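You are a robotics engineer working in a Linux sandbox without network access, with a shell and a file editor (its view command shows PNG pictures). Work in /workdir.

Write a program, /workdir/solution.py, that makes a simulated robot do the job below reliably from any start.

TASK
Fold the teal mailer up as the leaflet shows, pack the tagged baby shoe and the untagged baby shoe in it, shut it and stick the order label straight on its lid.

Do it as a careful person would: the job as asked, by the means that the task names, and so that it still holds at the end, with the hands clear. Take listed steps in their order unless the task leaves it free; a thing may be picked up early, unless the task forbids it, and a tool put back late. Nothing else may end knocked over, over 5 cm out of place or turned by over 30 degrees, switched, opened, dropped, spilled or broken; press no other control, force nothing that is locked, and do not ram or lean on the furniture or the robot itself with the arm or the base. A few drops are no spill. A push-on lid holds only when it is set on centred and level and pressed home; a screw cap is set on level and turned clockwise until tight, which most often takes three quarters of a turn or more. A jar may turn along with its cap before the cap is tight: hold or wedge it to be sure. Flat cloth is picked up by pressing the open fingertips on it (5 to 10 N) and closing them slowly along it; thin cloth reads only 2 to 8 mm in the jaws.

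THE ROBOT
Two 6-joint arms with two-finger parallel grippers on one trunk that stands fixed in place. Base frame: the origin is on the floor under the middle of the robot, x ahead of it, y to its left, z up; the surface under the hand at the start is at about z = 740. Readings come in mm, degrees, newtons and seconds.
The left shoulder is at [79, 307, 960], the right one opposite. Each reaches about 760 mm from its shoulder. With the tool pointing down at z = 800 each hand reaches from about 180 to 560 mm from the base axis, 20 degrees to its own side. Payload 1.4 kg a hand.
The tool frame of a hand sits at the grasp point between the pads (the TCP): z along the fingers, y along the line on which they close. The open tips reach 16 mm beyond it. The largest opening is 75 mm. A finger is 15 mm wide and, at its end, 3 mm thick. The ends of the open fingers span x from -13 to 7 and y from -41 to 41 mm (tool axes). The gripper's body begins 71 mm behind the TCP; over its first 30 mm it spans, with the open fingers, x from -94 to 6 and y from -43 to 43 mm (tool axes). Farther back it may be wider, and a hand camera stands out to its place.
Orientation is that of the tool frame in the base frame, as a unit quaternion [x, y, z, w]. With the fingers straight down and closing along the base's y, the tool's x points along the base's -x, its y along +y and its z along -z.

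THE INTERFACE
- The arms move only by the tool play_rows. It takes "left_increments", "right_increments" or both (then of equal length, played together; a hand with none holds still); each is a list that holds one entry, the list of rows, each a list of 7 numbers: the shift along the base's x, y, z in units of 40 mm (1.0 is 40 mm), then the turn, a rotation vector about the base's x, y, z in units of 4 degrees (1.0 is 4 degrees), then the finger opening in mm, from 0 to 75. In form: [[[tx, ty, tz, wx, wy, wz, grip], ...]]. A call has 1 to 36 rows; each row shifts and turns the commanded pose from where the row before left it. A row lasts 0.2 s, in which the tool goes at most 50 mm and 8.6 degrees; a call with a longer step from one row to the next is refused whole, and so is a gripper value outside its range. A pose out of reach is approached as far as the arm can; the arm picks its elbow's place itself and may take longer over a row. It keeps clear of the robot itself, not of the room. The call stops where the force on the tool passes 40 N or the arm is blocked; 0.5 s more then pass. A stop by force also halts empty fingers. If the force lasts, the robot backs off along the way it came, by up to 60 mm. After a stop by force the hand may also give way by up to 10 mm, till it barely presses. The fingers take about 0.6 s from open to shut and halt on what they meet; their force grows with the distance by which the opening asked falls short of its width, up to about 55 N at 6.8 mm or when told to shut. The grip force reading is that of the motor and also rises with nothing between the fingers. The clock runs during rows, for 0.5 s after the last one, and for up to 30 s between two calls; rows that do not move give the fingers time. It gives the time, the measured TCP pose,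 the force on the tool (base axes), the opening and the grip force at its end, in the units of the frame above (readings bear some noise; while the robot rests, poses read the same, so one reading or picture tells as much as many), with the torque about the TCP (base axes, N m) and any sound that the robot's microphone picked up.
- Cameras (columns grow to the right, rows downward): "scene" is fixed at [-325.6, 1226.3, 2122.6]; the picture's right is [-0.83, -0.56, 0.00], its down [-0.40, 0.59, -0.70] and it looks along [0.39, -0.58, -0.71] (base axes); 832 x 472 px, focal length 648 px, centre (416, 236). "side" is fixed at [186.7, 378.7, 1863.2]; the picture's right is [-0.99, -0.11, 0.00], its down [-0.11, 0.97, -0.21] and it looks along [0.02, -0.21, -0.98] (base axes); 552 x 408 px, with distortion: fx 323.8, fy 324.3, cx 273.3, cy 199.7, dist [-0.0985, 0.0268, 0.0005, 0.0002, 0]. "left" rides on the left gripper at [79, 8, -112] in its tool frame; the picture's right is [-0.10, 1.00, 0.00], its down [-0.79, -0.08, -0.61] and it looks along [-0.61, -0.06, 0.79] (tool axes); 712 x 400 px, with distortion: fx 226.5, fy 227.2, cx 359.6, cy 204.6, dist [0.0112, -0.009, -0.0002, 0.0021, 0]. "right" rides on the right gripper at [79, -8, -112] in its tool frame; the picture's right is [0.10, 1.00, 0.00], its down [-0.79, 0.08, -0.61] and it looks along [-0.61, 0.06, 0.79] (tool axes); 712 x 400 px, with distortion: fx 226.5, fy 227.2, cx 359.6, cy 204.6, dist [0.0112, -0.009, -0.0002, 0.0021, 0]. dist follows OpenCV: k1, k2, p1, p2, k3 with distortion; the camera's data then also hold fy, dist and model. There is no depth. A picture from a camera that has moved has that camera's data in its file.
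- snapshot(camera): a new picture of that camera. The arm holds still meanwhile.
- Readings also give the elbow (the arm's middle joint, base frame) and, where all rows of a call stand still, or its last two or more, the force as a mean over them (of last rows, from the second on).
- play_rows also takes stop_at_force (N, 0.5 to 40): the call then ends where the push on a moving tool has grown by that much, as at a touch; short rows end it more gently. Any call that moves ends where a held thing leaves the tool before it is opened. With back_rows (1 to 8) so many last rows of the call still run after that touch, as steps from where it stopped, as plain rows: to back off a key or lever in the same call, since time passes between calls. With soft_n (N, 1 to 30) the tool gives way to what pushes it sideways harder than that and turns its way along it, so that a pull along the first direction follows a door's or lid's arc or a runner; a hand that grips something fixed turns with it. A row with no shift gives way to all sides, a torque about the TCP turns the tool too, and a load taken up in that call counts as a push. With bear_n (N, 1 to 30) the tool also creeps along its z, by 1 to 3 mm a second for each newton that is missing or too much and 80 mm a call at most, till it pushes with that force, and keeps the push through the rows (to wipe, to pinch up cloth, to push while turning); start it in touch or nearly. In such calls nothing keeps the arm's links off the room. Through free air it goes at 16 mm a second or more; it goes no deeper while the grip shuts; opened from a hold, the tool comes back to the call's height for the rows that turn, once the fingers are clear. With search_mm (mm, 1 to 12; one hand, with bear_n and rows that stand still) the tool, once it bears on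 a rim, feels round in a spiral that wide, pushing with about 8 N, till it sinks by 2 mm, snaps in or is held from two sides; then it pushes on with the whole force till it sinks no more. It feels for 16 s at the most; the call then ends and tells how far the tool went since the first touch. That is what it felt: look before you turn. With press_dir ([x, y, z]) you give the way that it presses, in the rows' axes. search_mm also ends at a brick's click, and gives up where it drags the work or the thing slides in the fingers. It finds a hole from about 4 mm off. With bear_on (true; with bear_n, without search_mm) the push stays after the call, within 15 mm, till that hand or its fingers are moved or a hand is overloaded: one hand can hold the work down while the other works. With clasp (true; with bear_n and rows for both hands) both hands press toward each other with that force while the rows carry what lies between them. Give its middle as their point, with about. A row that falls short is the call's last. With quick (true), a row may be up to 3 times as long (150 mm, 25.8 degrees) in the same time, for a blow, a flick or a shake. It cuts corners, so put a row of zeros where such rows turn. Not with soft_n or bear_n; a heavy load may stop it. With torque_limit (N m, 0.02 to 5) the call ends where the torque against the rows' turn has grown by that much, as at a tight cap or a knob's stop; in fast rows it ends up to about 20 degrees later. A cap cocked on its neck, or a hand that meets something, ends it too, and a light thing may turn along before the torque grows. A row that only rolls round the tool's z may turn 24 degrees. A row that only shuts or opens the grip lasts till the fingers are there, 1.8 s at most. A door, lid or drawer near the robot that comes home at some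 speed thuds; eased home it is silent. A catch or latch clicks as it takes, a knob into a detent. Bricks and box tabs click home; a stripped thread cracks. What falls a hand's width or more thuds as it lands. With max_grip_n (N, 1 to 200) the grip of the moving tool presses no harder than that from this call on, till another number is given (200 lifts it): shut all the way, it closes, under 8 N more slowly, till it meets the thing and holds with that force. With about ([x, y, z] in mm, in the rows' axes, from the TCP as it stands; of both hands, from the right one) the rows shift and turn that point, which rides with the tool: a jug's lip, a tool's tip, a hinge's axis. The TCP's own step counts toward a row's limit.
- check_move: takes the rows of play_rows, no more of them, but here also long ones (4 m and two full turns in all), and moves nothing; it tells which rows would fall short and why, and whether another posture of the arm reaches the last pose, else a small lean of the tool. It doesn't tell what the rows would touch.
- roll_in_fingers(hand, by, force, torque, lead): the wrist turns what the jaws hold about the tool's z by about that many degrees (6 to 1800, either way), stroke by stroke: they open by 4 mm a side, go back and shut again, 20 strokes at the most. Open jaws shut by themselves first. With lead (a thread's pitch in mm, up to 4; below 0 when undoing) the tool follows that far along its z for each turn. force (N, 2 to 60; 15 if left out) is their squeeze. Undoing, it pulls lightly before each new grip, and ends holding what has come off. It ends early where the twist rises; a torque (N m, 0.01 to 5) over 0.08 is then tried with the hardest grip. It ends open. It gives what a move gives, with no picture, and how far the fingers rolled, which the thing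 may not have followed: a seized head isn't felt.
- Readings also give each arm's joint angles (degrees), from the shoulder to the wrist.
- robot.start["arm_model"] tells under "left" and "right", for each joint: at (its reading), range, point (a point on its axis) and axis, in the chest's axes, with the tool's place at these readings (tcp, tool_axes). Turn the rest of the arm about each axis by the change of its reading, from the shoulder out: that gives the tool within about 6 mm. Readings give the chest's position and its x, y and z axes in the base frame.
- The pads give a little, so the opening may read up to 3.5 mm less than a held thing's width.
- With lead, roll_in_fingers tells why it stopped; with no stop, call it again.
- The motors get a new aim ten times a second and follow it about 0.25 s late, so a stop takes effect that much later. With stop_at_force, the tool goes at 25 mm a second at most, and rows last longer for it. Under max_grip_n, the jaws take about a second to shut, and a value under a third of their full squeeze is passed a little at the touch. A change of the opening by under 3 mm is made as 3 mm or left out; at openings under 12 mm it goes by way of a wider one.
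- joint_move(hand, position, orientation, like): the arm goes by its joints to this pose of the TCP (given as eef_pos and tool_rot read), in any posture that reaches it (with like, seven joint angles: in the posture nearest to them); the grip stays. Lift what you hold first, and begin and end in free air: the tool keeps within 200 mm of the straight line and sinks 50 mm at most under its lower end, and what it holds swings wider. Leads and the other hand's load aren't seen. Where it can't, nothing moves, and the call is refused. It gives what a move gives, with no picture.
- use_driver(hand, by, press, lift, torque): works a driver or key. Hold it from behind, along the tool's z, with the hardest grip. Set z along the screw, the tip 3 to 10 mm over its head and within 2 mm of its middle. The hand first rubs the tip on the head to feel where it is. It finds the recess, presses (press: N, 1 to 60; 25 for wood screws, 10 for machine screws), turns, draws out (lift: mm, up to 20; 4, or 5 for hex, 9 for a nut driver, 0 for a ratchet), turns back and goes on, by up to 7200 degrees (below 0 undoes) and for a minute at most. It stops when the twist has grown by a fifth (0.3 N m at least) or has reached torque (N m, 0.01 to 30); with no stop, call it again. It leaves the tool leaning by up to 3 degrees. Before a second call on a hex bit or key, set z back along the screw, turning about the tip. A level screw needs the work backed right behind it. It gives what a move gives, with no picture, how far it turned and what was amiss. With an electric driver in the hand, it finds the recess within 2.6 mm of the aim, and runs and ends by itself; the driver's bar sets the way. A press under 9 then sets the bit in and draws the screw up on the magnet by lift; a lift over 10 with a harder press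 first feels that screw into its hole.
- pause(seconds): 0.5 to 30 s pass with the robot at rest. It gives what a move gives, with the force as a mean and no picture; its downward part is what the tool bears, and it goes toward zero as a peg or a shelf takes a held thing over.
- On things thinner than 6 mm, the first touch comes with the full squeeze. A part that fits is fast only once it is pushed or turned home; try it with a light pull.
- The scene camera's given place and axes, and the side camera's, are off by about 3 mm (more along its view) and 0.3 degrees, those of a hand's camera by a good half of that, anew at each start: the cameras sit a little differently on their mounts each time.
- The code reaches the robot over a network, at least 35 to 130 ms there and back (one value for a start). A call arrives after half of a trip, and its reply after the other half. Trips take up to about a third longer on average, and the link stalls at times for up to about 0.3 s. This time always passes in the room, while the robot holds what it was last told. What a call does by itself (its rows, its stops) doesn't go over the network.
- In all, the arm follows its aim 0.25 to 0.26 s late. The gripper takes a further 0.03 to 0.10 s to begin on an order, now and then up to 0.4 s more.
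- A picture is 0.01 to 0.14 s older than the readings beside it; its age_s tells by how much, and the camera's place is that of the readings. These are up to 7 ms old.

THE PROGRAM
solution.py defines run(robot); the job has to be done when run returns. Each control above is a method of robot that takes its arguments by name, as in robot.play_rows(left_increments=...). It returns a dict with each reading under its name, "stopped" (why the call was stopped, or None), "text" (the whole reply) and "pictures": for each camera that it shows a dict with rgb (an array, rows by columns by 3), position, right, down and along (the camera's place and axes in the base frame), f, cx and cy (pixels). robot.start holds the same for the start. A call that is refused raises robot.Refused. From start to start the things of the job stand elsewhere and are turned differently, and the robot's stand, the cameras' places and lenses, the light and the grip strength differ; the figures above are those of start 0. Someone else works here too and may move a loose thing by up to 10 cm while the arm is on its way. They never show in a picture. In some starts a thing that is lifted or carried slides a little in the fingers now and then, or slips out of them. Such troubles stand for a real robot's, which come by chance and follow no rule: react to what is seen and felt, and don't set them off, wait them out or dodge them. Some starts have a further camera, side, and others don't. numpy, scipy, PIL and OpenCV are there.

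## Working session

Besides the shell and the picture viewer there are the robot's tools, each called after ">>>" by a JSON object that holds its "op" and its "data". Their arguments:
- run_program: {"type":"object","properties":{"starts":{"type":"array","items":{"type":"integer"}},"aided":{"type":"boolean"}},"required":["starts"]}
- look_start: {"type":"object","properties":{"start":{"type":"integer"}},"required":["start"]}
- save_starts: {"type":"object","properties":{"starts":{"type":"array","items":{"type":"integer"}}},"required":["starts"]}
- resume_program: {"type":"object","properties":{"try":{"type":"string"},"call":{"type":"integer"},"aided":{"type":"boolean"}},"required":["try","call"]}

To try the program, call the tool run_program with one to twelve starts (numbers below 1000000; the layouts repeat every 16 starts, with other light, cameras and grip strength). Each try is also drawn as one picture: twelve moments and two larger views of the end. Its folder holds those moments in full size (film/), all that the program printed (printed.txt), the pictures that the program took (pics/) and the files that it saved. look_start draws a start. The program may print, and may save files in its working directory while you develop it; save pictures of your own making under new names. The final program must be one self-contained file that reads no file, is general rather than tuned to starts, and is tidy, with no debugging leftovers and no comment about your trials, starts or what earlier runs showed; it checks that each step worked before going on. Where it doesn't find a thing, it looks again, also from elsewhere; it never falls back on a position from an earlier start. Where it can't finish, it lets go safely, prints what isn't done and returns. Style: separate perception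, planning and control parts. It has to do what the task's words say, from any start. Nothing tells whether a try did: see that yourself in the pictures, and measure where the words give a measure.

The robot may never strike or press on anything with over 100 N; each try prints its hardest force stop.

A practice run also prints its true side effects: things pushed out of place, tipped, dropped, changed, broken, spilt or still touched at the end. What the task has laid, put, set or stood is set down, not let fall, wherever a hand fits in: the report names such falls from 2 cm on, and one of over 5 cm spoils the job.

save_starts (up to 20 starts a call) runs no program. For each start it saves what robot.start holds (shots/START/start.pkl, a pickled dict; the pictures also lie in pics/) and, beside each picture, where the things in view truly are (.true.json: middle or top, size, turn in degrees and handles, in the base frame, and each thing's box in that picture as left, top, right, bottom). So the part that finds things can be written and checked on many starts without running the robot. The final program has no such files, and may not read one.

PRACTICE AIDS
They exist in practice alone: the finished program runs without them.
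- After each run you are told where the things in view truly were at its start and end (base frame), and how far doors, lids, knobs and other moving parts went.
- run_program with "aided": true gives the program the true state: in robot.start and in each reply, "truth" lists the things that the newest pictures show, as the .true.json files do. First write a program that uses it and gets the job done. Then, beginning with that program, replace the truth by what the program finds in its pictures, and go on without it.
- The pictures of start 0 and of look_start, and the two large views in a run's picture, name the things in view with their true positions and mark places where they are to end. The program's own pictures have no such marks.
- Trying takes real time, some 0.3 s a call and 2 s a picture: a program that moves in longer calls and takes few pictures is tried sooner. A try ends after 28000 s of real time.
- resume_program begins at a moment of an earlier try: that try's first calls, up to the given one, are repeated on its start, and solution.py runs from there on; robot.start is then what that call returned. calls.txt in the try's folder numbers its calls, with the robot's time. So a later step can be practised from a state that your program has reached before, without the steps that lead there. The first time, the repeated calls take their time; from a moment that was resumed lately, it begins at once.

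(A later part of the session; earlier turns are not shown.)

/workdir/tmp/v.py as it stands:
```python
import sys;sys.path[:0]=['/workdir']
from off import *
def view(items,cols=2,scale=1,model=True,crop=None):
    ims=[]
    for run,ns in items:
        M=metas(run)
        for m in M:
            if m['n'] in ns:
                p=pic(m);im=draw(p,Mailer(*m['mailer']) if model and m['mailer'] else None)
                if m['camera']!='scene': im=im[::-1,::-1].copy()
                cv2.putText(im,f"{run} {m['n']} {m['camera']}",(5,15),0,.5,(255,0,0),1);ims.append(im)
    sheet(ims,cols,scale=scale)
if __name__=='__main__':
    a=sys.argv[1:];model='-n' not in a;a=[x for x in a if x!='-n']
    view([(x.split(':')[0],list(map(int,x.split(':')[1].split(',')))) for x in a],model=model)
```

```bash
cd /workdir && for r in runs/08[4-7]_start*; do echo -n "$(basename $r): "; awk '/^STEP/{if(l!="")printf "%s | ", l; l=""; s=$2} /look/{ if(s==6){match($0,/F=[-0-9\/]+/); if(RSTART) l=substr($0,RSTART,RLENGTH)} if(s==7||s==8){match($0,/[LR]w=[-0-9\/]+/); if(RSTART) l=substr($0,RSTART,RLENGTH)} if(s==9){match($0,/T=[-0-9\/]+/); if(RSTART) l=substr($0,RSTART,RLENGTH)} if(s==10){match($0,/B=[-0-9\/]+/); if(RSTART) l=substr($0,RSTART,RLENGTH)} if(s>=13&&s<=16){match($0,/[LR][fb]e=[-0-9\/]+/); if(RSTART) l=substr($0,RSTART,RLENGTH)} if(s==17||s==18){match($0,/[LR]o=[-0-9\/]+/); if(RSTART) l=substr($0,RSTART,RLENGTH)} } END{print ""}' $r/log.txt; done; sed -n 28,52p runs/087_start42/log.txt | cut -c1-200; awk '$1>=184 && $1<=237' runs/087_start42/trace.txt | cut -c1-200
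```

```text
084_start17: 
085_start0: 
085_start10: 
085_start13: 
085_start16: 
085_start2: 
085_start4: 
085_start9: 
086_start0: 
086_start13: 
086_start16: 
086_start2: 
086_start4: 
086_start9: 
087_start32: F=72/72 | Rw=94/94 | Lw=91/92 | T=90/89 | B=63/64 | Rfe=81/80 | Rbe=80/80 | Lfe=78/80 | Lbe=80/80 | Ro=55/58 | Lo=59/60 | 
087_start33: F=72/72 | Rw=95/95 | Lw=91/92 | T=90/88 | B=58/59 | Rfe=82/80 | Rbe=80/80 | Lfe=79/80 | Lbe=79/80 | Ro=55/58 | Lo=57/57 | 
087_start34: F=72/72 | Rw=84/95 | Lw=92/92 | T=88/88 | B=57/58 | Rfe=83/80 | Rbe=80/80 | Lfe=80/80 | Lbe=79/80 | Ro=60/61 | Lo=56/58 | 
087_start35: F=72/72 | Rw=95/94 | Lw=92/92 | T=89/88 | B=58/58 | Rfe=81/80 | Rbe=80/80 | Lfe=80/80 | Lbe=80/80 | Ro=56/58 | Lo=57/58 | 
087_start36: F=72/72 | Rw=95/95 | Lw=93/92 | T=90/88 | B=57/58 | Rfe=83/80 | Rbe=81/80 | Lfe=82/80 | Lbe=80/80 | Ro=55/56 | Lo=57/57 | 
087_start37: F=73/73 | Lw=97/95 | Rw=93/93 | T=89/89 | B=58/58 | Rfe=82/80 | Rbe=81/80 | Lfe=80/80 | Lbe=80/80 | Ro=55/57 | Lo=58/58 | 
087_start40: F=73/73 | Rw=94/94 | Lw=91/92 | T=89/88 | B=57/58 | Rfe=83/80 | Rbe=81/80 | Lfe=81/80 | Lbe=80/80 | Ro=57/60 | Lo=56/58 | 
087_start41: F=72/72 | Rw=94/94 | Lw=92/92 | T=90/89 | B=58/58 | Rfe=81/80 | Rbe=80/80 | Lfe=83/80 | Lbe=80/80 | Ro=56/62 | Lo=57/58 | 
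087_start42: F=72/73 | Rw=94/94 | Lw=92/92 | T=90/88 | B=58/58 | Rfe=82/80 | Rbe=79/79 | Lfe=81/80 | Lbe=80/80 | Ro=54/58 | Lo=58/61 | 
087_start44: F=72/72 | Rw=96/95 | 
087_start45: F=72/72 | Rw=96/95 | Lw=92/92 | T=91/90 | B=59/61 | Rfe=80/80 | 
087_start46: F=72/72 | 
  look 173 lr (361,94,2) mv 3/0 err(2,0,0) tilt 0 Rw=1/0 [n164 ov0.94]  0.7s
  look 176 l (362,94,2) mv 1/0 err(3,1,0) tilt 0  [n124 ov0.85]  0.2s
  look 181 l (362,95,2) mv 1/0 err(2,1,0) tilt 0 Rw=15/14 [n118 ov0.85]  0.4s
  look 184 l (359,93,2) mv 3/0 err(-0,-0,0) tilt 0 Rw=94/94 [n179 ov0.74]  0.5s
STEP 8 call 184 t=338 cpu=20 fold the second lid wing
  look 186 l (359,94,2) mv 0/0 err(-0,0,0) tilt 0 Lw=3/0 [n142 ov0.96]  0.5s
  look 191 l (367,88,-3) mv 10/4 err(-0,1,1) tilt 0 Lw=3/0 [n135 ov0.95]  0.6s
  look 196 l (371,81,-10) mv 8/7 err(-0,1,1) tilt 0 Lw=2/0 [n138 ov0.95]  0.6s
  look 201 l (371,76,-15) mv 5/5 err(-1,1,1) tilt 0 Lw=4/0 [n135 ov0.96]  0.6s
  look 206 l (373,71,-19) mv 5/5 err(0,2,0) tilt 0 Lw=3/1 [n136 ov0.97]  0.6s
>> Trouble trying to fold the second lid wing: the edge slips off the finger.
  look 212 l (373,69,-20) mv 2/0 err(1,-0,-0) tilt 0 F=72/72 [n159 ov0.87]  0.3s
  pinch the front wall 1.2
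  look 218 l (361,84,2) mv 6/0 err(1,1,-0) tilt 0  [n160 ov0.92]  0.3s
  look 221 lr (362,84,2) mv 1/0 err(2,1,0) tilt 0 Lw=4/1 [n193 ov0.98]  0.7s
  look 224 l (361,84,2) mv 1/0 err(1,1,0) tilt 0  [n141 ov0.96]  0.3s
  look 229 l (370,79,-1) mv 10/3 err(2,0,-0) tilt 0 Lw=7/7 [n120 ov0.95]  0.6s
  look 234 l (371,74,-5) mv 5/3 err(0,-1,-0) tilt 0 Lw=14/12 [n131 ov0.95]  0.5s
  look 237 l (372,75,-5) mv 1/0 err(-0,0,-0) tilt 0 Lw=92/92 [n188 ov0.81]  0.4s
STEP 9 call 237 t=473 cpu=27 fold the tuck flap
  look 241 l (371,73,-5) mv 2/0 err(-0,-1,-0) tilt 0 F=73/72 [n173 ov0.94]  0.4s
  pinch the front wall 1.2
  look 248 l (363,83,1) mv 8/0 err(1,0,-0) tilt 0  [n178 ov0.94]  0.4s
  look 250 l (364,83,1) mv 1/0 err(1,1,-0) tilt 0 F=72/73 [n172 ov0.94]  0.4s
  pinch the front wall 1.2
185 t342 fold_flap:2487/raise_edge:2468/approach:2270/travel:2244 L goal[-142.  190.   62.] d[ 0.3 -2.3  1. ] f[1. 2. 0.] w0.0 | R(idle) goal[ -7. 156.   2.] d[-1.5  0.2 -2.9] f[ 1.  0. 11.] w0.0
187 t344 fold_flap:2487/raise_edge:2472 R goal[-10. 155.   2.] d[-3.3 -1.  -1.2] f[3. 3. 7.] w0.0
188 t348 fold_flap:2487/raise_edge:2474 L goal[-130.  190.    2.] d[26.3  0.8  1.1] f[-2.  0. -1.] w0.0 | R(idle) goal[-10. 155.   2.] d[-8.7 -0.5 -1.6] f[3. 2. 8.] w0.0
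189 t354 fold_flap:2487/raise_edge:2477 L goal[-142.  190.   62.] d[ 1.5 -1.7  0.5] f[ 2.  1. -1.] w0.0 | R(idle) goal[-10. 155.   2.] d[-8.8 -0.6 -1.6] f[3. 1. 9.] w0.0
190 t355 fold_flap:2487/raise_edge:2478 R goal[-10. 155.   2.] d[-7.  -2.  -2.2] f[-1.  0.  8.] w0.0
192 t356 fold_flap:2487/raise_edge:2472 R goal[-10. 155.   2.] d[-27.5   1.7  -2.1] f[1. 2. 9.] w0.0
193 t362 fold_flap:2487/raise_edge:2474 L goal[-130.  190.    2.] d[30.5  5.1  1.7] f[-2.  0. -0.] w0.0 | R(idle) goal[-10. 155.   2.] d[-10.1  -1.8  -2. ] f[2. 1. 9.] w0.0
194 t367 fold_flap:2487/raise_edge:2477 L goal[-142.  190.   62.] d[ 1.5 -1.2  0.9] f[ 1. -0.  1.] w0.0 | R(idle) goal[-10. 155.   2.] d[-10.1  -1.8  -2. ] f[ 2.  2. 10.] w0.0
195 t368 fold_flap:2487/raise_edge:2478 R goal[-10. 155.   2.] d[-8.9 -3.1 -2.4] f[-1.  1.  9.] w0.0
197 t370 fold_flap:2487/raise_edge:2472 R goal[-10. 155.   2.] d[-29.   -0.4  -1.7] f[-1.  2.  7.] w0.0
198 t375 fold_flap:2487/raise_edge:2474 L goal[-130.  190.    2.] d[22.5  5.9  0.6] f[-3. -1.  1.] w0.0 | R(idle) goal[-10. 155.   2.] d[-15.7  -2.2  -2.1] f[1. 0. 8.] w0.0
199 t381 fold_flap:2487/raise_edge:2477 L goal[-142.  190.   62.] d[ 1.8 -1.8  1.2] f[ 1.  1. -1.] w0.0 | R(idle) goal[-10. 155.   2.] d[-15.7  -2.4  -1.9] f[1. 1. 8.] w0.0
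200 t382 fold_flap:2487/raise_edge:2478 R goal[-10. 155.   2.] d[-14.7  -3.4  -2.5] f[-3. -0. 10.] w0.0
202 t384 fold_flap:2487/raise_edge:2472 R goal[-10. 155.   2.] d[-27.   -1.9  -1.9] f[-0.  3.  7.] w0.0
203 t389 fold_flap:2487/raise_edge:2474 L goal[-130.  190.    2.] d[23.5  4.9  0.4] f[-4. -0.  3.] w0.0 | R(idle) goal[-10. 155.   2.] d[-12.7  -3.8  -1.9] f[1. 1. 8.] w0.0
204 t394 fold_flap:2487/raise_edge:2477 L goal[-142.  190.   62.] d[ 1.  -0.5  1.1] f[ 1.  0. -1.] w0.0 | R(idle) goal[-10. 155.   2.] d[-12.6  -3.9  -1.9] f[-0.  0.  8.] w0.0
205 t395 fold_flap:2487/raise_edge:2478 R goal[-10. 155.   2.] d[-12.7  -4.2  -2.7] f[-2. -1.  9.] w0.0
207 t397 let_go:2641/let_go:2290 L goal[-160.  182.   63.] d[ 0.3 -0.6  1.2] f[ 1.  1. -0.] w13.9 | R(idle) goal[-26. 158.   2.] d[-12.4  -5.2  -2.5] f[-1. -0.  8.] w0.0
208 t402 let_go:2641/let_go:2292/rest:2251/travel:2244 L goal[-181.  264.  195.] d[ 1.7 -0.3  2.4] f[ 1.  0. -2.] w75.0 | R(idle) goal[-26. 158.   2.] d[-12.3  -5.2  -2.5] f[-1. -1.  8.] w0.0
209 t404 let_go:2641/let_go:2290 R goal[-37. 152.  -2.] d[ 1.5  5.7 11.2] f[-0.  1. -1.] w13.9
210 t411 let_go:2641/let_go:2292/rest:2251/travel:2244 R goal[  70. -453.  195.] d[-1.8 -0.6  1.4] f[ 1.  1. -0.] w75.0
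211 t415 fold_flap:2486/take_stance:2423/carry:2450/approach:2270/travel:2244 L goal[ 30. -72.  85.] d[-1.6 -2.2  0.2] f[-1.  1.  0.] w36.0
213 t417 fold_flap:2486/take_stance:2423/carry:2451 L goal[ 30. -72.  25.] d[-1.7  0.3 -0.1] f[-0. -0.  1.] w36.0
214 t418 fold_flap:2486/take_stance:2423/carry:2452/pinch:2461/grip:2166 L goal[ 30. -72.  25.] d[-0.3  1.5 -0.3] f[-1. -0.  2.] w1.2
215 t420 fold_flap:2486/take_stance:2423/carry:2453 L goal[ 35. -40.  25.] d[ 0.7 -1.2  0.4] f[-1.  1.  0.] w1.2
216 t421 fold_flap:2486/take_stance:2423/carry:2456/grip:2166 L goal[ 30. -72.  25.] d[ 0.3 -1.4  0.2] f[-1.  1. -0.] w36.0
217 t422 fold_flap:2486/take_stance:2423/carry:2457 L goal[ 30. -72.  95.] d[ 1.4 -1.6  1. ] f[ 0.  0. -1.] w36.0
219 t427 fold_flap:2487/raise_edge:2468/approach:2270/travel:2244 L goal[-142.  190.   62.] d[ 0.6 -1.6  1. ] f[ 1. -0.  0.] w0.0
220 t434 fold_flap:2487/raise_edge:2468/approach:2273/travel:2244 R goal[-10. 155.  47.] d[ 2.2 -0.4  0.7] f[-1. -1.  0.] w0.0
223 t438 fold_flap:2487/raise_edge:2468/approach:2277/bear_down:2281 R goal[-10. 155.   2.] d[-3.7 -0.3 -2.9] f[ 0. -1. 12.] w0.0
225 t439 fold_flap:2487/raise_edge:2472 R goal[-10. 155.   2.] d[-3.6 -0.1 -1.8] f[3. 0. 9.] w0.0
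226 t443 fold_flap:2487/raise_edge:2474 L goal[-130.  190.    2.] d[21.6 -0.   1.4] f[-1.  0. -0.] w0.0 | R(idle) goal[-10. 155.   2.] d[-7.6 -0.5 -2.2] f[ 2.  1. 10.] w0.0
227 t449 fold_flap:2487/raise_edge:2477 L goal[-142.  190.   62.] d[ 1.7 -0.  -0.5] f[ 1.  1. -0.] w0.0 | R(idle) goal[-10. 155.   2.] d[-7.8 -0.5 -2.2] f[ 3. -0. 10.] w0.0
228 t450 fold_flap:2487/raise_edge:2478 R goal[-10. 155.   2.] d[-5.5 -2.3 -2.8] f[-0.  0. 11.] w0.0
230 t452 fold_flap:2487/raise_edge:2472 R goal[-10. 155.   2.] d[-23.9   2.6  -3.1] f[-1.  1. 10.] w0.0
231 t456 fold_flap:2487/raise_edge:2474 L goal[-130.  190.    2.] d[13.7  1.6  0.7] f[-4.  0.  0.] w0.0 | R(idle) goal[-10. 155.   2.] d[-18.1   0.8  -3.1] f[-1. -0. 11.] w0.0
232 t462 fold_flap:2487/raise_edge:2477 L goal[-142.  190.   62.] d[ 2.4  0.1 -0. ] f[2. 1. 1.] w0.0 | R(idle) goal[-10. 155.   2.] d[-17.8   0.7  -3. ] f[-1. -1. 12.] w0.0
233 t463 fold_flap:2487/raise_edge:2478 R goal[-10. 155.   2.] d[-15.4   0.6  -3.6] f[-2.  1.  9.] w0.0
236 t473 fold_flap:2489 L goal[-73. 190. 117.] d[ 0.8 -2.8  2.1] f[-1.  0. -1.] w40.3 | R(idle) goal[-19. 159.   2.] d[-12.8  -0.5  -3.6] f[-2.  1. 11.] w0.0
```

```bash
cd /workdir && awk '$1>=83 && $1<=150' runs/087_start44/trace.txt | cut -c1-230; python3 tmp/v.py 087_start44:106,107,125,126
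```

```text
85 t164 take_stance:2423/slide:2440 L goal[ 3. 46. 72.] d[-1.6 -2.6  2.1] f[ 1. -2. -1.] w0.0 | R goal[295.  47.  72.] d[ 0.5 -1.4  0.4] f[ 1. -0. -1.] w0.0
88 t167 take_stance:2423/slide:2437/travel:2244 L goal[-177.   -0.   72.] d[ 1.1 -1.3  1.4] f[ 2. -3.  0.] w0.0
89 t169 take_stance:2423/slide:2437/travel:2244 R goal[115.  -0.  72.] d[ 0.9  0.2 -2.8] f[ 3. -0.  0.] w0.0
93 t179 take_stance:2423/slide:2440 L goal[ -60. -108.   72.] d[-1.8  0.   1.1] f[-0. -2. -2.] w0.0 | R goal[148.  97.  72.] d[0.2 4.1 2.1] f[-0.  1. -1.] w0.0
96 t184 take_stance:2423/slide:2437/travel:2244 L goal[-102.  195.   72.] d[-5.4 -1.7  0.6] f[ 0. -3. -0.] w0.0
97 t185 take_stance:2423/slide:2437/travel:2244 R goal[115.  -0.  72.] d[ 0.9 -1.4 -0.1] f[-1.  0. -1.] w0.0
101 t196 take_stance:2423/slide:2440 L goal[-144.   25.   72.] d[-3.3 -0.1  1.3] f[-1.  0. -2.] w0.0 | R goal[146.  57.  72.] d[ 2.4  3.1 -0.1] f[-0.  0. -1.] w0.0
104 t200 take_stance:2423/slide:2437/travel:2244 L goal[-102.  195.   72.] d[-2.6  0.5  2.1] f[-0. -2.  1.] w0.0
105 t202 take_stance:2423/slide:2437/travel:2244 R goal[115.  -0.  72.] d[ 0.4 -0.3  0.3] f[ 0. -1.  1.] w0.0
108 t208 take_stance:2423/slide:2440 L goal[-146.  108.    7.] d[0. 0. 0.] f[-0. -1.  0.] w0.0 | R goal[135.  20.   7.] d[0. 0. 0.] f[1. 0. 1.] w0.0
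109 t209 let_go:2641/let_go:2290 L goal[-146.  108.    7.] d[-3.6 -4.9 -1.8] f[ 1. -0.  0.] w14.1
110 t212 let_go:2641/let_go:2292/rest:2251/travel:2228/rest:2251/travel:2244 L goal[-300.  -30.  195.] d[-7.8 -8.6 -1.7] f[-0.  0. -1.] w74.8
111 t214 let_go:2641/let_go:2292/rest:2251/travel:2229/find_command:2187 L goal[-300.  -30.  195.] d[-7.7 -8.4 -3.7] f[ 1. -0. -0.] w74.8
112 t216 let_go:2641/let_go:2292/rest:2251/travel:2229/find_command:2187 L goal[-300.  -30.  195.] d[ -8.4 -10.6  -5.9] f[ 0. -0. -0.] w74.8
113 t218 let_go:2641/let_go:2292/rest:2251/travel:2244 L goal[-300.  -30.  195.] d[-2.5 -7.4 -6.1] f[-1. -1.  0.] w74.8
114 t219 let_go:2641/let_go:2290 R goal[135.  19.   7.] d[-1.7  0.6  1.8] f[-0. -1.  1.] w13.9
115 t224 let_go:2641/let_go:2292/rest:2251/travel:2228/rest:2251/travel:2244 R goal[ 406. -312.  195.] d[ 1.5 -6.5 -4.8] f[ 0.  2. -0.] w75.0
116 t226 let_go:2641/let_go:2292/rest:2251/travel:2229/find_command:2187 R goal[ 406. -312.  195.] d[ 4.4 -2.8 -2.6] f[-1.  0. -1.] w75.0
117 t228 let_go:2641/let_go:2292/rest:2251/travel:2229/find_command:2187 R goal[ 406. -312.  195.] d[ 2.7 -4.5 -5.6] f[1. 0. 1.] w75.0
118 t229 let_go:2641/let_go:2292/rest:2251/travel:2244 R goal[ 406. -312.  195.] d[-2.6 -6.  -5.2] f[-1. -1.  0.] w75.0
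119 t233 take_stance:2423/slide:2437/travel:2244 L goal[-102.  195.   72.] d[-0.2  2.3 -0.8] f[-0. -2.  1.] w0.0
120 t237 take_stance:2423/slide:2437/travel:2244 R goal[115.  -0.  72.] d[ 1.   0.5 -2.3] f[ 1. -2. -0.] w0.0
123 t241 take_stance:2423/slide:2437/travel:2244 L goal[ 50. 268.  72.] d[ 1.   1.5 -1. ] f[-1. -1. -0.] w0.0
124 t242 take_stance:2423/slide:2437/travel:2244 R goal[115.  -0.  72.] d[ 2.6 -1.5 -0.9] f[-0. -1.  1.] w0.0
127 t251 take_stance:2423/slide:2440 L goal[-170.  106.    9.] d[0. 0. 0.] f[-1.  1.  1.] w0.0 | R goal[80. -4.  7.] d[0. 0. 0.] f[-1. -0. -0.] w0.0
128 t253 let_go:2641/let_go:2290 L goal[-170.  106.    9.] d[-1.5 -3.8 -1.6] f[ 1. -1.  1.] w14.1
129 t257 let_go:2641/let_go:2292/rest:2251/travel:2228/rest:2251/travel:2244 L goal[-313.   84.  195.] d[-9.1 -8.  -6.3] f[ 1. -1.  0.] w75.0
130 t259 let_go:2641/let_go:2292/rest:2251/travel:2229/find_command:2187 L goal[-313.   84.  195.] d[-7.7 -7.4 -3.7] f[ 0.  0. -0.] w75.0
131 t261 let_go:2641/let_go:2292/rest:2251/travel:2229/find_command:2187 L goal[-313.   84.  195.] d[ -9.7 -10.8  -7.3] f[-0. -1. -0.] w75.0
132 t262 let_go:2641/let_go:2292/rest:2251/travel:2244 L goal[-313.   84.  195.] d[-5.5 -7.5 -5. ] f[-1.  0. -0.] w75.0
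133 t264 let_go:2641/let_go:2290 R goal[80. -6.  6.] d[-3.3  2.   3.3] f[-0.  0.  1.] w14.1
134 t269 let_go:2641/let_go:2292/rest:2251/travel:2228/rest:2251/travel:2244 R goal[ 275. -397.  195.] d[-3.5 -9.4 -3. ] f[ 0.  0. -0.] w74.8
135 t271 let_go:2641/let_go:2292/rest:2251/travel:2229/find_command:2187 R goal[ 275. -397.  195.] d[-0.8 -7.4 -3.4] f[ 0.  1. -1.] w74.8
136 t273 let_go:2641/let_go:2292/rest:2251/travel:2229/find_command:2187 R goal[ 275. -397.  195.] d[-3.  -7.7 -5.2] f[-1.  0.  1.] w74.8
137 t274 let_go:2641/let_go:2292/rest:2251/travel:2244 R goal[ 275. -397.  195.] d[-5.1 -5.3 -5.3] f[-1. -1. -1.] w74.8
138 t278 take_stance:2423/slide:2437/travel:2244 L goal[ 50. 268.  72.] d[-0.1  3.1 -0. ] f[-3. -4. -0.] w0.0
139 t282 take_stance:2423/slide:2437/travel:2244 R goal[115.  -0.  72.] d[ 3.2  2.  -1.4] f[-0. -3.  1.] w0.0
142 t287 take_stance:2423/slide:2437/travel:2244 L goal[ 50. 268.  72.] d[ 1.   0.6 -2.1] f[ 2.  0. -1.] w0.0
143 t289 take_stance:2423/slide:2437/travel:2244 R goal[177.  -0.  72.] d[-0.6  1.9 -1.3] f[-2. -2.  1.] w0.0
147 t298 take_stance:2423/slide:2440 L goal[-42. 221.  72.] d[ 1.3  4.3 -0.6] f[ 0.  0. -1.] w0.0 | R goal[176.  20.  72.] d[-0.1  1.2  0.3] f[ 2.  1. -1.] w0.0
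150 t303 calibrate:2342/rest:2251/travel:2244 R goal[ -39. -412.  195.] d[0.3 2.  0.6] f[ 0. -0. -0.] w74.3
```

View /workdir/tmp/o.png

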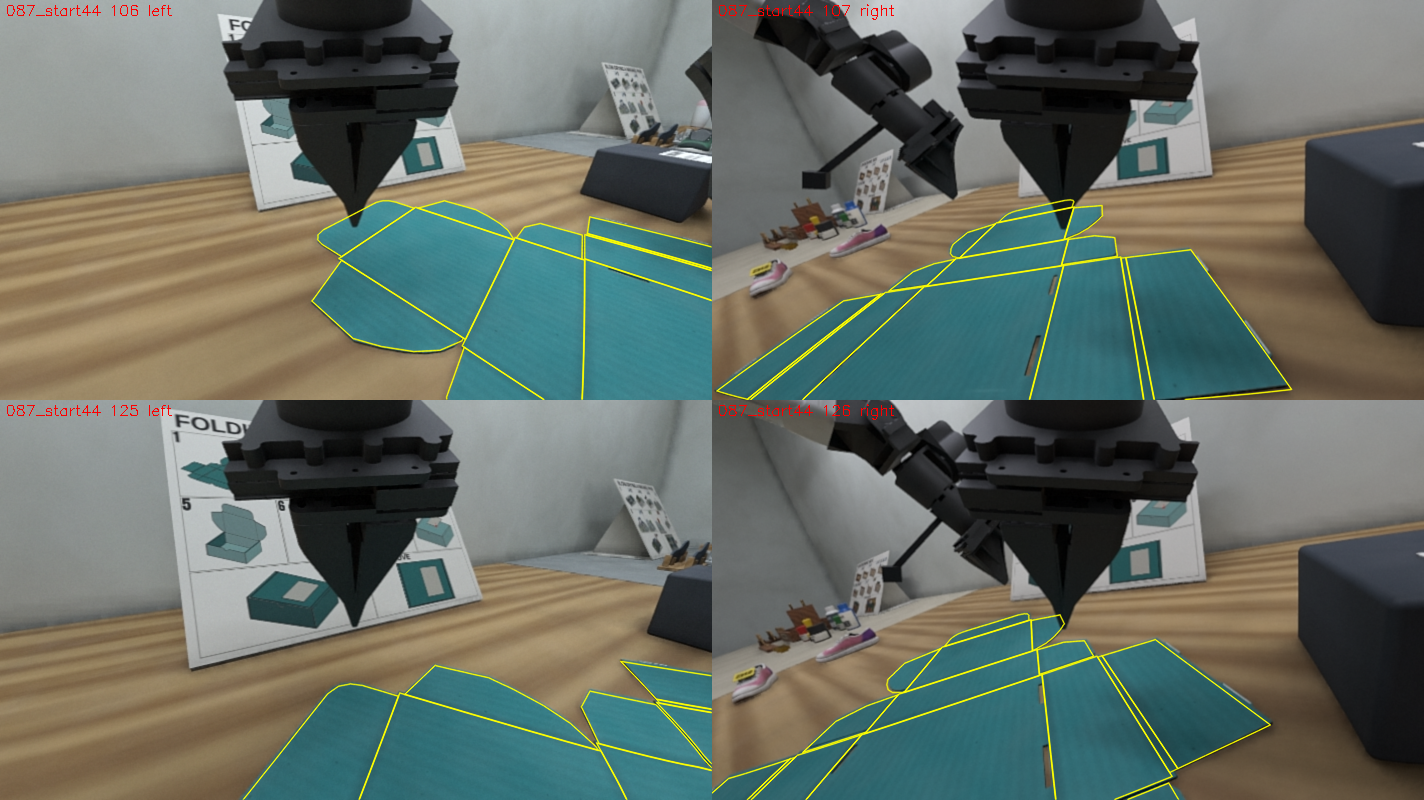

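```bash
cd /workdir && sed -n '/STEP 6/,$p' runs/087_start46/log.txt | cut -c1-220; sed -n '/STEP 27/,$p' runs/087_start41/log.txt | cut -c1-240; grep -n "class MailerTracker" src/c_perception.py
```

```text
STEP 6 call 114 t=198 cpu=12 fold the front wall
  look 117 lr (374,11,-177) mv 0/0 err(0,0,-0) tilt 0 F=-1/0 [n107 ov0.98]  0.6s
  look 120 l (373,11,-177) mv 1/0 err(1,-0,-0) tilt 0  [n41 ov0.97]  0.2s
  look 125 l (375,13,-177) mv 2/0 err(-1,-1,-0) tilt 0 F=12/10 [n39 ov0.97]  0.3s
  look 128 l (375,10,-177) mv 3/0 err(-1,1,-0) tilt 0 F=72/72 [n105 ov0.97]  0.4s
STEP 7 call 128 t=230 cpu=14 fold the first lid wing
  look 132 rl (376,12,-177) mv 2/0 err(-2,-0,-0) tilt 0 Lw=0/0 [n156 ov0.92]  0.8s
  look 135 r (376,12,-177) mv 0/0 err(-2,-0,-0) tilt 0  [n101 ov0.79]  0.3s
  look 140 r (376,11,-177) mv 1/0 err(-2,1,-0) tilt 0 Lw=14/13 [n96 ov0.79]  0.4s
  look 143 r (376,11,-177) mv 0/0 err(-2,1,-0) tilt 0 Lw=90/95 [n177 ov0.70] FAILED the mailer does not look as it should 0.7s
>> Trouble trying to fold the first lid wing: the mailer does not look as it should.
  look 150 rl (375,11,-177) mv 1/0 err(-1,0,-0) tilt 0 Lw=95/95 [n192 ov0.92]  0.7s
  look 153 r (376,10,-177) mv 1/0 err(-2,1,-0) tilt 0  [n129 ov0.77]  0.2s
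  look 156 r (376,10,-177) mv 0/0 err(-2,1,-0) tilt 0 Lw=90/99 [n182 ov0.70] FAILED the mailer does not look as it should 0.6s
>> Trouble trying to fold the first lid wing: the mailer does not look as it should.
  look 163 rl (376,11,-177) mv 0/0 err(-2,-0,-0) tilt 0 Lw=99/99 [n193 ov0.92]  0.6s
  look 166 r (376,9,-177) mv 1/0 err(-2,0,-0) tilt 0  [n130 ov0.77]  0.3s
  look 169 r (376,9,-177) mv 0/0 err(-2,0,-0) tilt 0 Lw=90/101 [n183 ov0.70] FAILED the mailer does not look as it should 0.6s
>> Trouble trying to fold the first lid wing: the mailer does not look as it should.
GAVE UP
TRUE tagged b(88,-379,55)z21 untagged(-143,-321,98)z21 order la(-55,417,80)z75 Rbe=0 Ro=-0 Rw=0 Rt=0 B=-0 Ri=0 lid=0 Li=0 Lt=-0 Lo=0 Rfe=-4 Lfe=-4 Lbe=0 Lw=101 F=72 T=0
END call 174 t=352 cpu=21
STEP 27 call 420 t=828 cpu=53 stick the label on
  look 426 l (415,9,-68) mv 2/0 err(-2,-1,0) tilt 0  [n216 ov0.90]  0.4s
  find_label guess (434,-5,-68) -> ('(432,-10,-68)', array([ 3.8, -3.4, -2. ]), np.float64(-0.8)) score 0.67 true (433,-7,-68)
  slip (4,-3,-1) true [ 0.8 -2.4 -0.4] -0.6 tilt 41 w 0.2
  look 430 lr (416,11,-67) mv 2/1 err(-3,0,1) tilt 0  [n322 ov0.90]  0.8s
   probe stick_label:2749 437 box moved(3,-0,-1) tilt 0 lid=91 T=90 F=89 Lw=90 Rw=93 label(12,2,2) z[59. 81.] tilt8 l:d[ 0. -4. -2.] r:d[-1.  1.  1.]
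   probe stick_label:2750 439 box moved(3,-0,-1) tilt 0 lid=91 T=90 B=91 F=89 Lw=90 Rw=93 label(12,1,2) z[58. 80.] tilt11 l:d[ 2.  1. -2.] r:d[-1.  0.  1.]
   probe stick_label:2752 441 box moved(3,-0,-1) tilt 0 lid=91 T=90 B=91 F=89 Lw=90 Rw=93 label(12,-3,2) z[58. 67.] tilt6 l:d[ 2.  0. -2.] r:d[ 2.  0. -2.]
STEP 28 call 441 t=866 cpu=55 press the label and the lid down
  look 445 l (416,10,-68) mv 2/1 err(-2,-0,0) tilt 0 lid=90/90 [n169 ov0.83]  0.6s
  look 453 l (416,10,-68) mv 0/0 err(-2,-0,0) tilt 0 lid=90/91 [n116 ov0.69] FAILED the mailer does not look as it should 0.9s
>> Trouble trying to press the label and the lid down: the mailer does not look as it should.
  look 458 l (414,10,-68) mv 2/0 err(-2,-2,0) tilt 0 lid=90/91 [n172 ov0.83]  0.5s
  look 466 l (414,10,-68) mv 0/0 err(-2,-1,0) tilt 0 lid=90/91 [n125 ov0.68] FAILED the mailer does not look as it should 0.7s
>> Trouble trying to press the label and the lid down: the mailer does not look as it should.
  look 471 l (413,10,-68) mv 2/0 err(-3,-2,0) tilt 0 lid=91/91 [n157 ov0.81]  0.5s
  look 479 l (413,10,-68) mv 0/0 err(-1,-2,0) tilt 0 lid=90/91 [n119 ov0.68] FAILED the mailer does not look as it should 0.7s
>> Trouble trying to press the label and the lid down: the mailer does not look as it should.
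   probe after 483 box moved(1,2,-0) tilt 0 Lw=90 Rw=93 label(12,-2,1) z[57. 60.] tilt2 l:d[ 3. -2. -0.] r:d[-0.  0.  0.]
GAVE UP
TRUE tagged b(-5,20,2)z23 untagged(3,-26,2)z23 order la(12,-2,1)z58 Rbe=90 Rt=88 Ro=90 Ri=92 Rw=93 B=91 Rfe=90 lid=91 F=89 Li=91 Lt=88 Lfe=90 Lo=90 Lbe=90 Lw=90 T=90
END call 484 t=968 cpu=60
538:class MailerTracker:
```

```bash
cd /workdir && sed -n 1,330p src/c_perception.py
```

```text
# =============================================================================
# Perception: pictures and colours
# =============================================================================

TEAL = np.array([75.0, 150.0, 157.0], np.float32)
_CORNERS = np.vstack([np.eye(3), -np.eye(3), unit(list(itertools.product((-1, 1), repeat=3)))])


class Picture:
    """A picture with its camera's lens and pose, and what is known of its pixels."""

    def __init__(self, camera, data, arms):
        self.camera, self.arms = camera, arms
        self.rgb = np.asarray(data["rgb"])
        self.height, self.width = self.rgb.shape[:2]
        self.focal = np.array([data["f"], data.get("fy", data["f"])], float)
        self.centre = np.array([data["cx"], data["cy"]], float)
        self.distortion = np.array(data.get("dist", np.zeros(5)), float)
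        axes = np.array([data["right"], data["down"], data["along"]], float).T
        self.pose = pose(Rotation.from_matrix(axes).as_matrix(), data["position"])
        self.gain = np.ones(3, np.float32)
        self.hidden = np.zeros(self.rgb.shape[:2], bool)

    def project(self, points, camera=None):
        """Pixels of points; those behind the camera or far off its axis come out far outside."""
        local = apply(invert(self.pose if camera is None else camera), points)
        depth = np.maximum(local[..., 2], 1e-3)
        x, y = local[..., 0] / depth, local[..., 1] / depth
        k1, k2, p1, p2, k3 = self.distortion
        r2 = np.minimum(x * x + y * y, 3.6)
        radial = 1 + r2 * (k1 + r2 * (k2 + r2 * k3))
        xc, yc = np.clip(x, -2, 2), np.clip(y, -2, 2)
        u = x * radial + 2 * p1 * xc * yc + p2 * (r2 + 2 * xc * xc)
        v = y * radial + p1 * (r2 + 2 * yc * yc) + 2 * p2 * xc * yc
        return np.clip(np.stack([u, v], -1) * self.focal + self.centre, -2e4, 2e4)

    def inside(self, pixels, border=4):
        return ((pixels >= border) & (pixels <= np.array([self.width, self.height]) - 1 - border)).all(-1)

    def shows(self, pixels):
        """Which pixels lie in the picture and off the robot's arms."""
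        u, v = np.moveaxis(np.clip(pixels, 0, (self.width - 1, self.height - 1)).round().astype(int), -1, 0)
        return self.inside(pixels) & ~self.hidden[v, u]

    def silhouette(self, polygons, shrink=1):
        """Mask of flat polygons in space, cut off just before the camera."""
        mask = np.zeros((self.height // shrink, self.width // shrink), np.uint8)
        points = np.vstack(polygons)
        cuts = np.cumsum([len(polygon) for polygon in polygons[:-1]], dtype=int)
        depths = np.split((points - self.pose[:3, 3]) @ self.pose[:3, 2] - 15, cuts)
        for polygon, pixels, depth in zip(polygons, np.split(self.project(points), cuts), depths):
            if depth.max() <= 0:
                continue
            if depth.min() < 0:
                after, beyond = np.roll(polygon, -1, axis=0), np.roll(depth, -1)
                crossing = polygon + (after - polygon) * (depth / (depth - beyond + 1e-9))[:, None]
                pixels = self.project(np.stack([polygon, crossing], 1)[np.c_[depth >= 0, depth * beyond < 0]])
            cv2.fillPoly(mask, [(((pixels + 0.5) / shrink - 0.5) * 8).round().astype(np.int32)], 1, shift=3)
        return mask

    def register(self, models):
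        """Takes a hand camera's pose from its arm's model, and marks the pixels that the arms hide."""
        if self.camera in HANDS:
            self.pose = models[self.camera].camera(self.arms[self.camera][0])
        mask = np.zeros(self.hidden.shape, np.uint8)
        for hand, (posture, opening) in self.arms.items():
            spheres = models[hand].spheres(posture[0], opening)
            parts = [*FINGERS, PALM, MOTOR]
            if hand != self.camera:
                parts += [STALK, WRIST_JOINTS, LOWER_LINK, UPPER_LINK]
            for part in parts:
                points = (spheres[part, None, :3] + (spheres[part, None, 3:] + 2) * _CORNERS).reshape(-1, 3)
                points = points[(points - self.pose[:3, 3]) @ self.pose[:3, 2] > 15]
                if len(points):
                    cv2.fillConvexPoly(mask, cv2.convexHull(self.project(points).astype(np.int32)), 1)
        self.hidden = mask > 0

    def colours(self):
        """Brightness, and how much redder and bluer than green each pixel is."""
        rgb = cv2.GaussianBlur(self.rgb.astype(np.float32), (0, 0), 0.6) * self.gain
        light = rgb.mean(2)
        return light, (rgb[..., 0] - rgb[..., 1]) / (light + 8), (rgb[..., 2] - rgb[..., 1]) / (light + 8)


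def white_balance(picture):
    """Gains that give the mailer its known colour, or None if the picture shows too little of it."""
    rgb = picture.rgb.astype(np.float32)
    teal = (np.minimum(rgb[..., 1], rgb[..., 2]) > 1.55 * rgb[..., 0]) & (rgb[..., 1] > 50)
    teal = cv2.erode(teal.astype(np.uint8), np.ones((7, 7), np.uint8)) > 0
    return TEAL / np.median(rgb[teal], axis=0) if teal.sum() > 300 else None


def ramp(values, none, full):
    return np.clip((values - none) / (full - none), 0, 1)


def is_teal(light, red, blue):
    return ramp(red, -0.2, -0.35)


def is_wood(light, red, blue):
    return ramp(blue, -0.09, -0.16) * ramp(blue, -0.6, -0.45) * ramp(red, -0.02, 0.04)


def is_white(light, red, blue):
    return ramp(light, 85, 125) * ramp(np.hypot(red, blue), 0.19, 0.12)


def is_pink(light, red, blue):
    return ramp(red, 0.08, 0.2) * ramp(blue, -0.08, 0.0) * ramp(light, 30, 50)


def mailer_evidence(*colours):
    return 1.3 * is_teal(*colours) - 0.7 * is_wood(*colours) - 0.3


def shoe_evidence(*colours):
    return 0.6 + 0.4 * is_pink(*colours) - 1.6 * np.maximum(is_wood(*colours), is_teal(*colours))


def feeder_evidence(light, red, blue):
    return is_white(light, red, blue) - ramp(light, 115, 90) * ramp(blue, -0.05, 0.05) * ramp(red, -0.3, -0.2)


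def sample(image, pixels):
    """Bilinear values of an image on a two-dimensional array of pixels."""
    pixels = pixels.astype(np.float32)
    if not pixels.size:
        return np.zeros(pixels.shape[:2] + image.shape[2:], image.dtype)
    return cv2.remap(image, pixels[..., 0], pixels[..., 1], cv2.INTER_LINEAR, borderMode=cv2.BORDER_REPLICATE)


# =============================================================================
# Perception: finding shapes on a plane
# =============================================================================

TABLE_AREA = (100.0, 900.0, -700.0, 800.0)


class Chart:
    """Evidence from several pictures, mapped on a part of a frame's xy plane; nought where nothing is seen."""

    def __init__(self, pictures, evidence, frame, area, cell):
        self.frame, self.cell, self.origin = frame, cell, np.array(area[::2], float)
        self.xy = np.stack(np.meshgrid(np.arange(*area[:2], cell), np.arange(*area[2:], cell)), -1)
        points = apply(frame, np.dstack([self.xy, 0 * self.xy[..., 0]]))
        total, weights = np.zeros((2, *self.xy.shape[:2]), np.float32)
        for picture in pictures:
            pixels = picture.project(points)
            sight = picture.pose[:3, 3] - points
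            sharpness = picture.focal[0] * np.abs(sight @ frame[:3, 2]) / (sight**2).sum(-1)
            weight = picture.shows(pixels) * sharpness
            total += weight * sample(evidence(*picture.colours()), pixels)
            weights += weight
        self.values, self.seen = total / (weights + 1e-3), weights > 0

    def match(self, parts, yaws, allowed=None):
        """Best place of a pattern of (polygon, weight) parts, later ones on top: its frame and its score up to 1."""
        reach = int(max(np.linalg.norm(polygon, axis=1).max() for polygon, _ in parts) / self.cell) + 1
        best = (-np.inf, None)
        for yaw in yaws:
            kernel = np.zeros((2 * reach + 1,) * 2, np.float32)
            for polygon, weight in parts:
                corners = polygon @ spin(Z * yaw)[:2, :2].T / self.cell + reach
                cv2.fillPoly(kernel, [(corners * 8).round().astype(np.int32)], weight, shift=3)
            scores = cv2.filter2D(self.values, -1, kernel / np.abs(kernel).sum(), borderType=cv2.BORDER_CONSTANT)
            if allowed is not None:
                scores[~allowed] = -1
            at = np.unravel_index(scores.argmax(), scores.shape)
            if scores[at] > best[0]:
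                best = (scores[at], self.frame @ shift(*self.xy[at]) @ turn(Z, yaw))
        return best[1], best[0]

    def within(self, polygon):
        mask = np.zeros(self.values.shape, np.uint8)
        cv2.fillPoly(mask, [((polygon - self.origin) / self.cell).round().astype(np.int32)], 1)
        return mask > 0


def find_blank(pictures):
    chart = Chart(pictures, mailer_evidence, planar(0, 0, 0), TABLE_AREA, 8.0)
    frame, score = chart.match([(BLANK_OUTLINE, 1)], range(0, 360, 5))
    return frame if score > 0.3 else None


def find_table(pictures):
    """The table's outline, and how far ahead the leaflet's foot stands."""
    wood, white = (Chart(pictures, kind, planar(0, 0, 0), TABLE_AREA, 4.0) for kind in (is_wood, is_white))
    bare = cv2.morphologyEx((wood.values > 0.5).astype(np.uint8), cv2.MORPH_OPEN, np.ones((7, 7), np.uint8))
    contours = sorted(cv2.findContours(bare, cv2.RETR_EXTERNAL, cv2.CHAIN_APPROX_SIMPLE)[0], key=cv2.contourArea)
    if not contours:
        raise Failed("the table is not in sight")
    large = [c for c in contours if cv2.contourArea(c) > 0.15 * cv2.contourArea(contours[-1])]
    outline = (cv2.convexHull(np.vstack(large))[:, 0] * wood.cell + wood.origin).astype(np.float32)
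    board = cv2.erode((white.values > 0.5).astype(np.uint8), np.ones((25, 3), np.uint8)) > 0
    board &= white.within(outline) & (white.xy[..., 0] > outline[:, 0].min() + 380)
    return outline, (white.xy[board][:, 0].min() if board.any() else outline[:, 0].max()) - 10.0


SHOE_PATTERN = [(rectangle(-68, 68, -33, 33), -0.6), (rectangle(-52, 52, -19, 19), 1)]


def find_shoes(pictures, outline, count, cell=4.0, area=TABLE_AREA):
    """Frames of up to so many shoes within an outline, x along each."""
    plane = shift(z=TABLE_Z + SHOE_HEIGHT / 2)
    chart, pink = (Chart(pictures, kind, plane, area, cell) for kind in (shoe_evidence, is_pink))
    allowed = chart.within(outline) & (cv2.blur(pink.values, (int(70 / cell),) * 2) > 0.025)
    shoes = []
    while len(shoes) < count and allowed.any():
        frame, score = chart.match(SHOE_PATTERN, np.arange(0, 180, 1.5 * cell), allowed)
        if score < 0.3:
            break
        shoes.append(shift(z=-SHOE_HEIGHT / 2) @ frame)
        allowed &= ~chart.within(apply(frame, raised(rectangle(-90, 90, -34, 34)))[:, :2])
    return shoes


def find_shoe_near(picture, expected, others):
    """The shoe nearest to its expected frame, other known shoes aside, headed like that frame; or None."""
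    area = np.repeat(expected[:2, 3], 2) + (-190, 190, -190, 190)
    shoes = [shoe for shoe in find_shoes([picture], rectangle(*area), 2, 2.5, area)
             if all(gap(shoe, other)[0] > min(35, gap(shoe, expected)[0]) for other in others)]
    if not shoes:
        return None
    shoe = min(shoes, key=lambda shoe: gap(shoe, expected)[0])
    return shoe @ turn(Z, 180 * (gap(shoe, expected)[1] > 90))


def shoe_lies_at(picture, spot):
    chart = Chart([picture], shoe_evidence, spot @ shift(z=SHOE_HEIGHT * 0.7), (-50, 50, -16, 16), 2.0)
    return (chart.values > 0).sum() > 0.35 * chart.seen.sum()


LABEL_SHAPE = rectangle(-LABEL_WIDTH / 2, LABEL_WIDTH / 2, -LABEL_LENGTH / 2, LABEL_LENGTH / 2)
GLARE = 0.4  # So much larger (mm) white paper looks on each side.
LABEL_PATTERN = [(LABEL_SHAPE + 4 * np.sign(LABEL_SHAPE), -1), (LABEL_SHAPE, 1),
                 (LABEL_SHAPE - 4 * np.sign(LABEL_SHAPE), 0)]


def find_feeder(pictures, outline):
    """Frame of the label that the feeder offers to the robot, or None."""
    chart = Chart(pictures, feeder_evidence, shift(z=TABLE_Z + FEEDER_HEIGHT), TABLE_AREA, 4.0)
    chart.values[~chart.within(outline) & (chart.values < 0)] = 0
    frame, score = chart.match([(FEEDER_TOP, -1), (LABEL_SHAPE, 2)], range(-165, -14, 3), chart.within(outline))
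    if score <= 0.45:
        return None
    nearest = sorted(pictures, key=lambda picture: gap(picture.pose, frame)[0])
    fits = (find_label(picture, frame) for picture in nearest if picture.shows(picture.project(frame[:3, 3])))
    return next((fit for fit in fits if fit is not None), frame)


# =============================================================================
# Perception: fitting outlines
# =============================================================================

def outline_samples(polygon, spacing=4.0):
    """Points along a counter-clockwise polygon, with their outward normals."""
    points, normals = [], []
    for a, b in zip(polygon, np.roll(polygon, -1, axis=0)):
        length = np.linalg.norm(b - a)
        if length >= 6:
            along = (b - a) / length
            for distance in np.linspace(2.5, length - 2.5, max(1, int(length / spacing))):
                points.append([*(a + along * distance), 0])
                normals.append([along[1], -along[0], 0])
    return np.array(points), np.array(normals)


def edge_normals(picture, camera, points, normals, tangents):
    """Pixels of edge points, and the unit image normals that point out of the shape."""
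    pixels = picture.project(points, camera)
    along = picture.project(points + tangents, camera) - pixels
    across = np.c_[along[:, 1], -along[:, 0]] / (np.linalg.norm(along, axis=1, keepdims=True) + 1e-9)
    outward = ((picture.project(points + normals, camera) - pixels) * across).sum(1)
    return pixels, across * np.sign(outward)[:, None]


def tealness(picture):
    light, red, blue = picture.colours()
    return (blue / 2 - red) * (light + 8)


def profiles(image, pixels, normals, span):
    """Values along the normals, half a pixel apart, to three pixels beyond the span."""
    offsets = np.arange(-span - 3, span + 3.01, 0.5)
    points = pixels[:, None] + normals[:, None] * offsets[None, :, None]
    return sample(image, points) if len(points) else np.zeros((0, len(offsets)))


def strongest(change, pixels, normals, least):
    """Pixels where a change along the normals peaks, and whether it is large enough."""
    best = np.clip(change.argmax(1), 1, change.shape[1] - 2)
    before, peak, after = (change[np.arange(len(best)), best + k] for k in (-1, 0, 1))
    fraction = np.clip(0.5 * (before - after) / (before - 2 * peak + after - 1e-6), -1, 1)
    offset = 0.5 * (best + fraction - (change.shape[1] - 1) / 2)
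    return pixels + normals * offset[:, None], (peak > least) & (before > 0) & (after > 0)


def find_edges(image, pixels, normals, span, contrast=8.0):
    """Searches along the normals for a fall from clearly positive to clearly negative values."""
    values = profiles(image, pixels, normals, span)
    fall = (values[:, 4:-8] - values[:, 8:-4]) * ((values[:, :-12] > contrast) & (values[:, 12:] < -contrast))
    return strongest(fall, pixels, normals, 0.7 * contrast)


def find_steps(shade, pixels, normals, span):
    """Searches along the normals for a step in shade, up or down."""
    values = profiles(shade, pixels, normals, span)
    return strongest(np.abs(values[:, 4:-8] - values[:, 8:-4]), pixels, normals, 0.12)


def robust_steps(residuals, start, scale, damping, rounds=4):
    """Gauss-Newton with Cauchy weights and a pull toward nought; gives the solution and its residuals."""
    x = np.array(start, float)
    for _ in range(rounds):
        r = residuals(x)
        jacobian = np.array([(residuals(x + 1e-3 * e) - r) / 1e-3 for e in np.eye(len(x))]).T
        weight = 1 / (1 + (r / scale) ** 2)
        x = x - np.linalg.solve(jacobian.T @ (jacobian * weight[:, None]) + np.diag(damping),
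                                jacobian.T @ (weight * r) + damping * x)
    return x, residuals(x)


def fit_blank(picture, blank, spans=(25, 16, 10, 6, 4, 3, 3)):
    """Pose of the camera over the flat blank and the outline points that it sees, or None."""
    image, camera = tealness(picture), invert(blank) @ picture.pose
    points, normals = outline_samples(BLANK_OUTLINE)
    tangents = np.cross(Z, normals)
```

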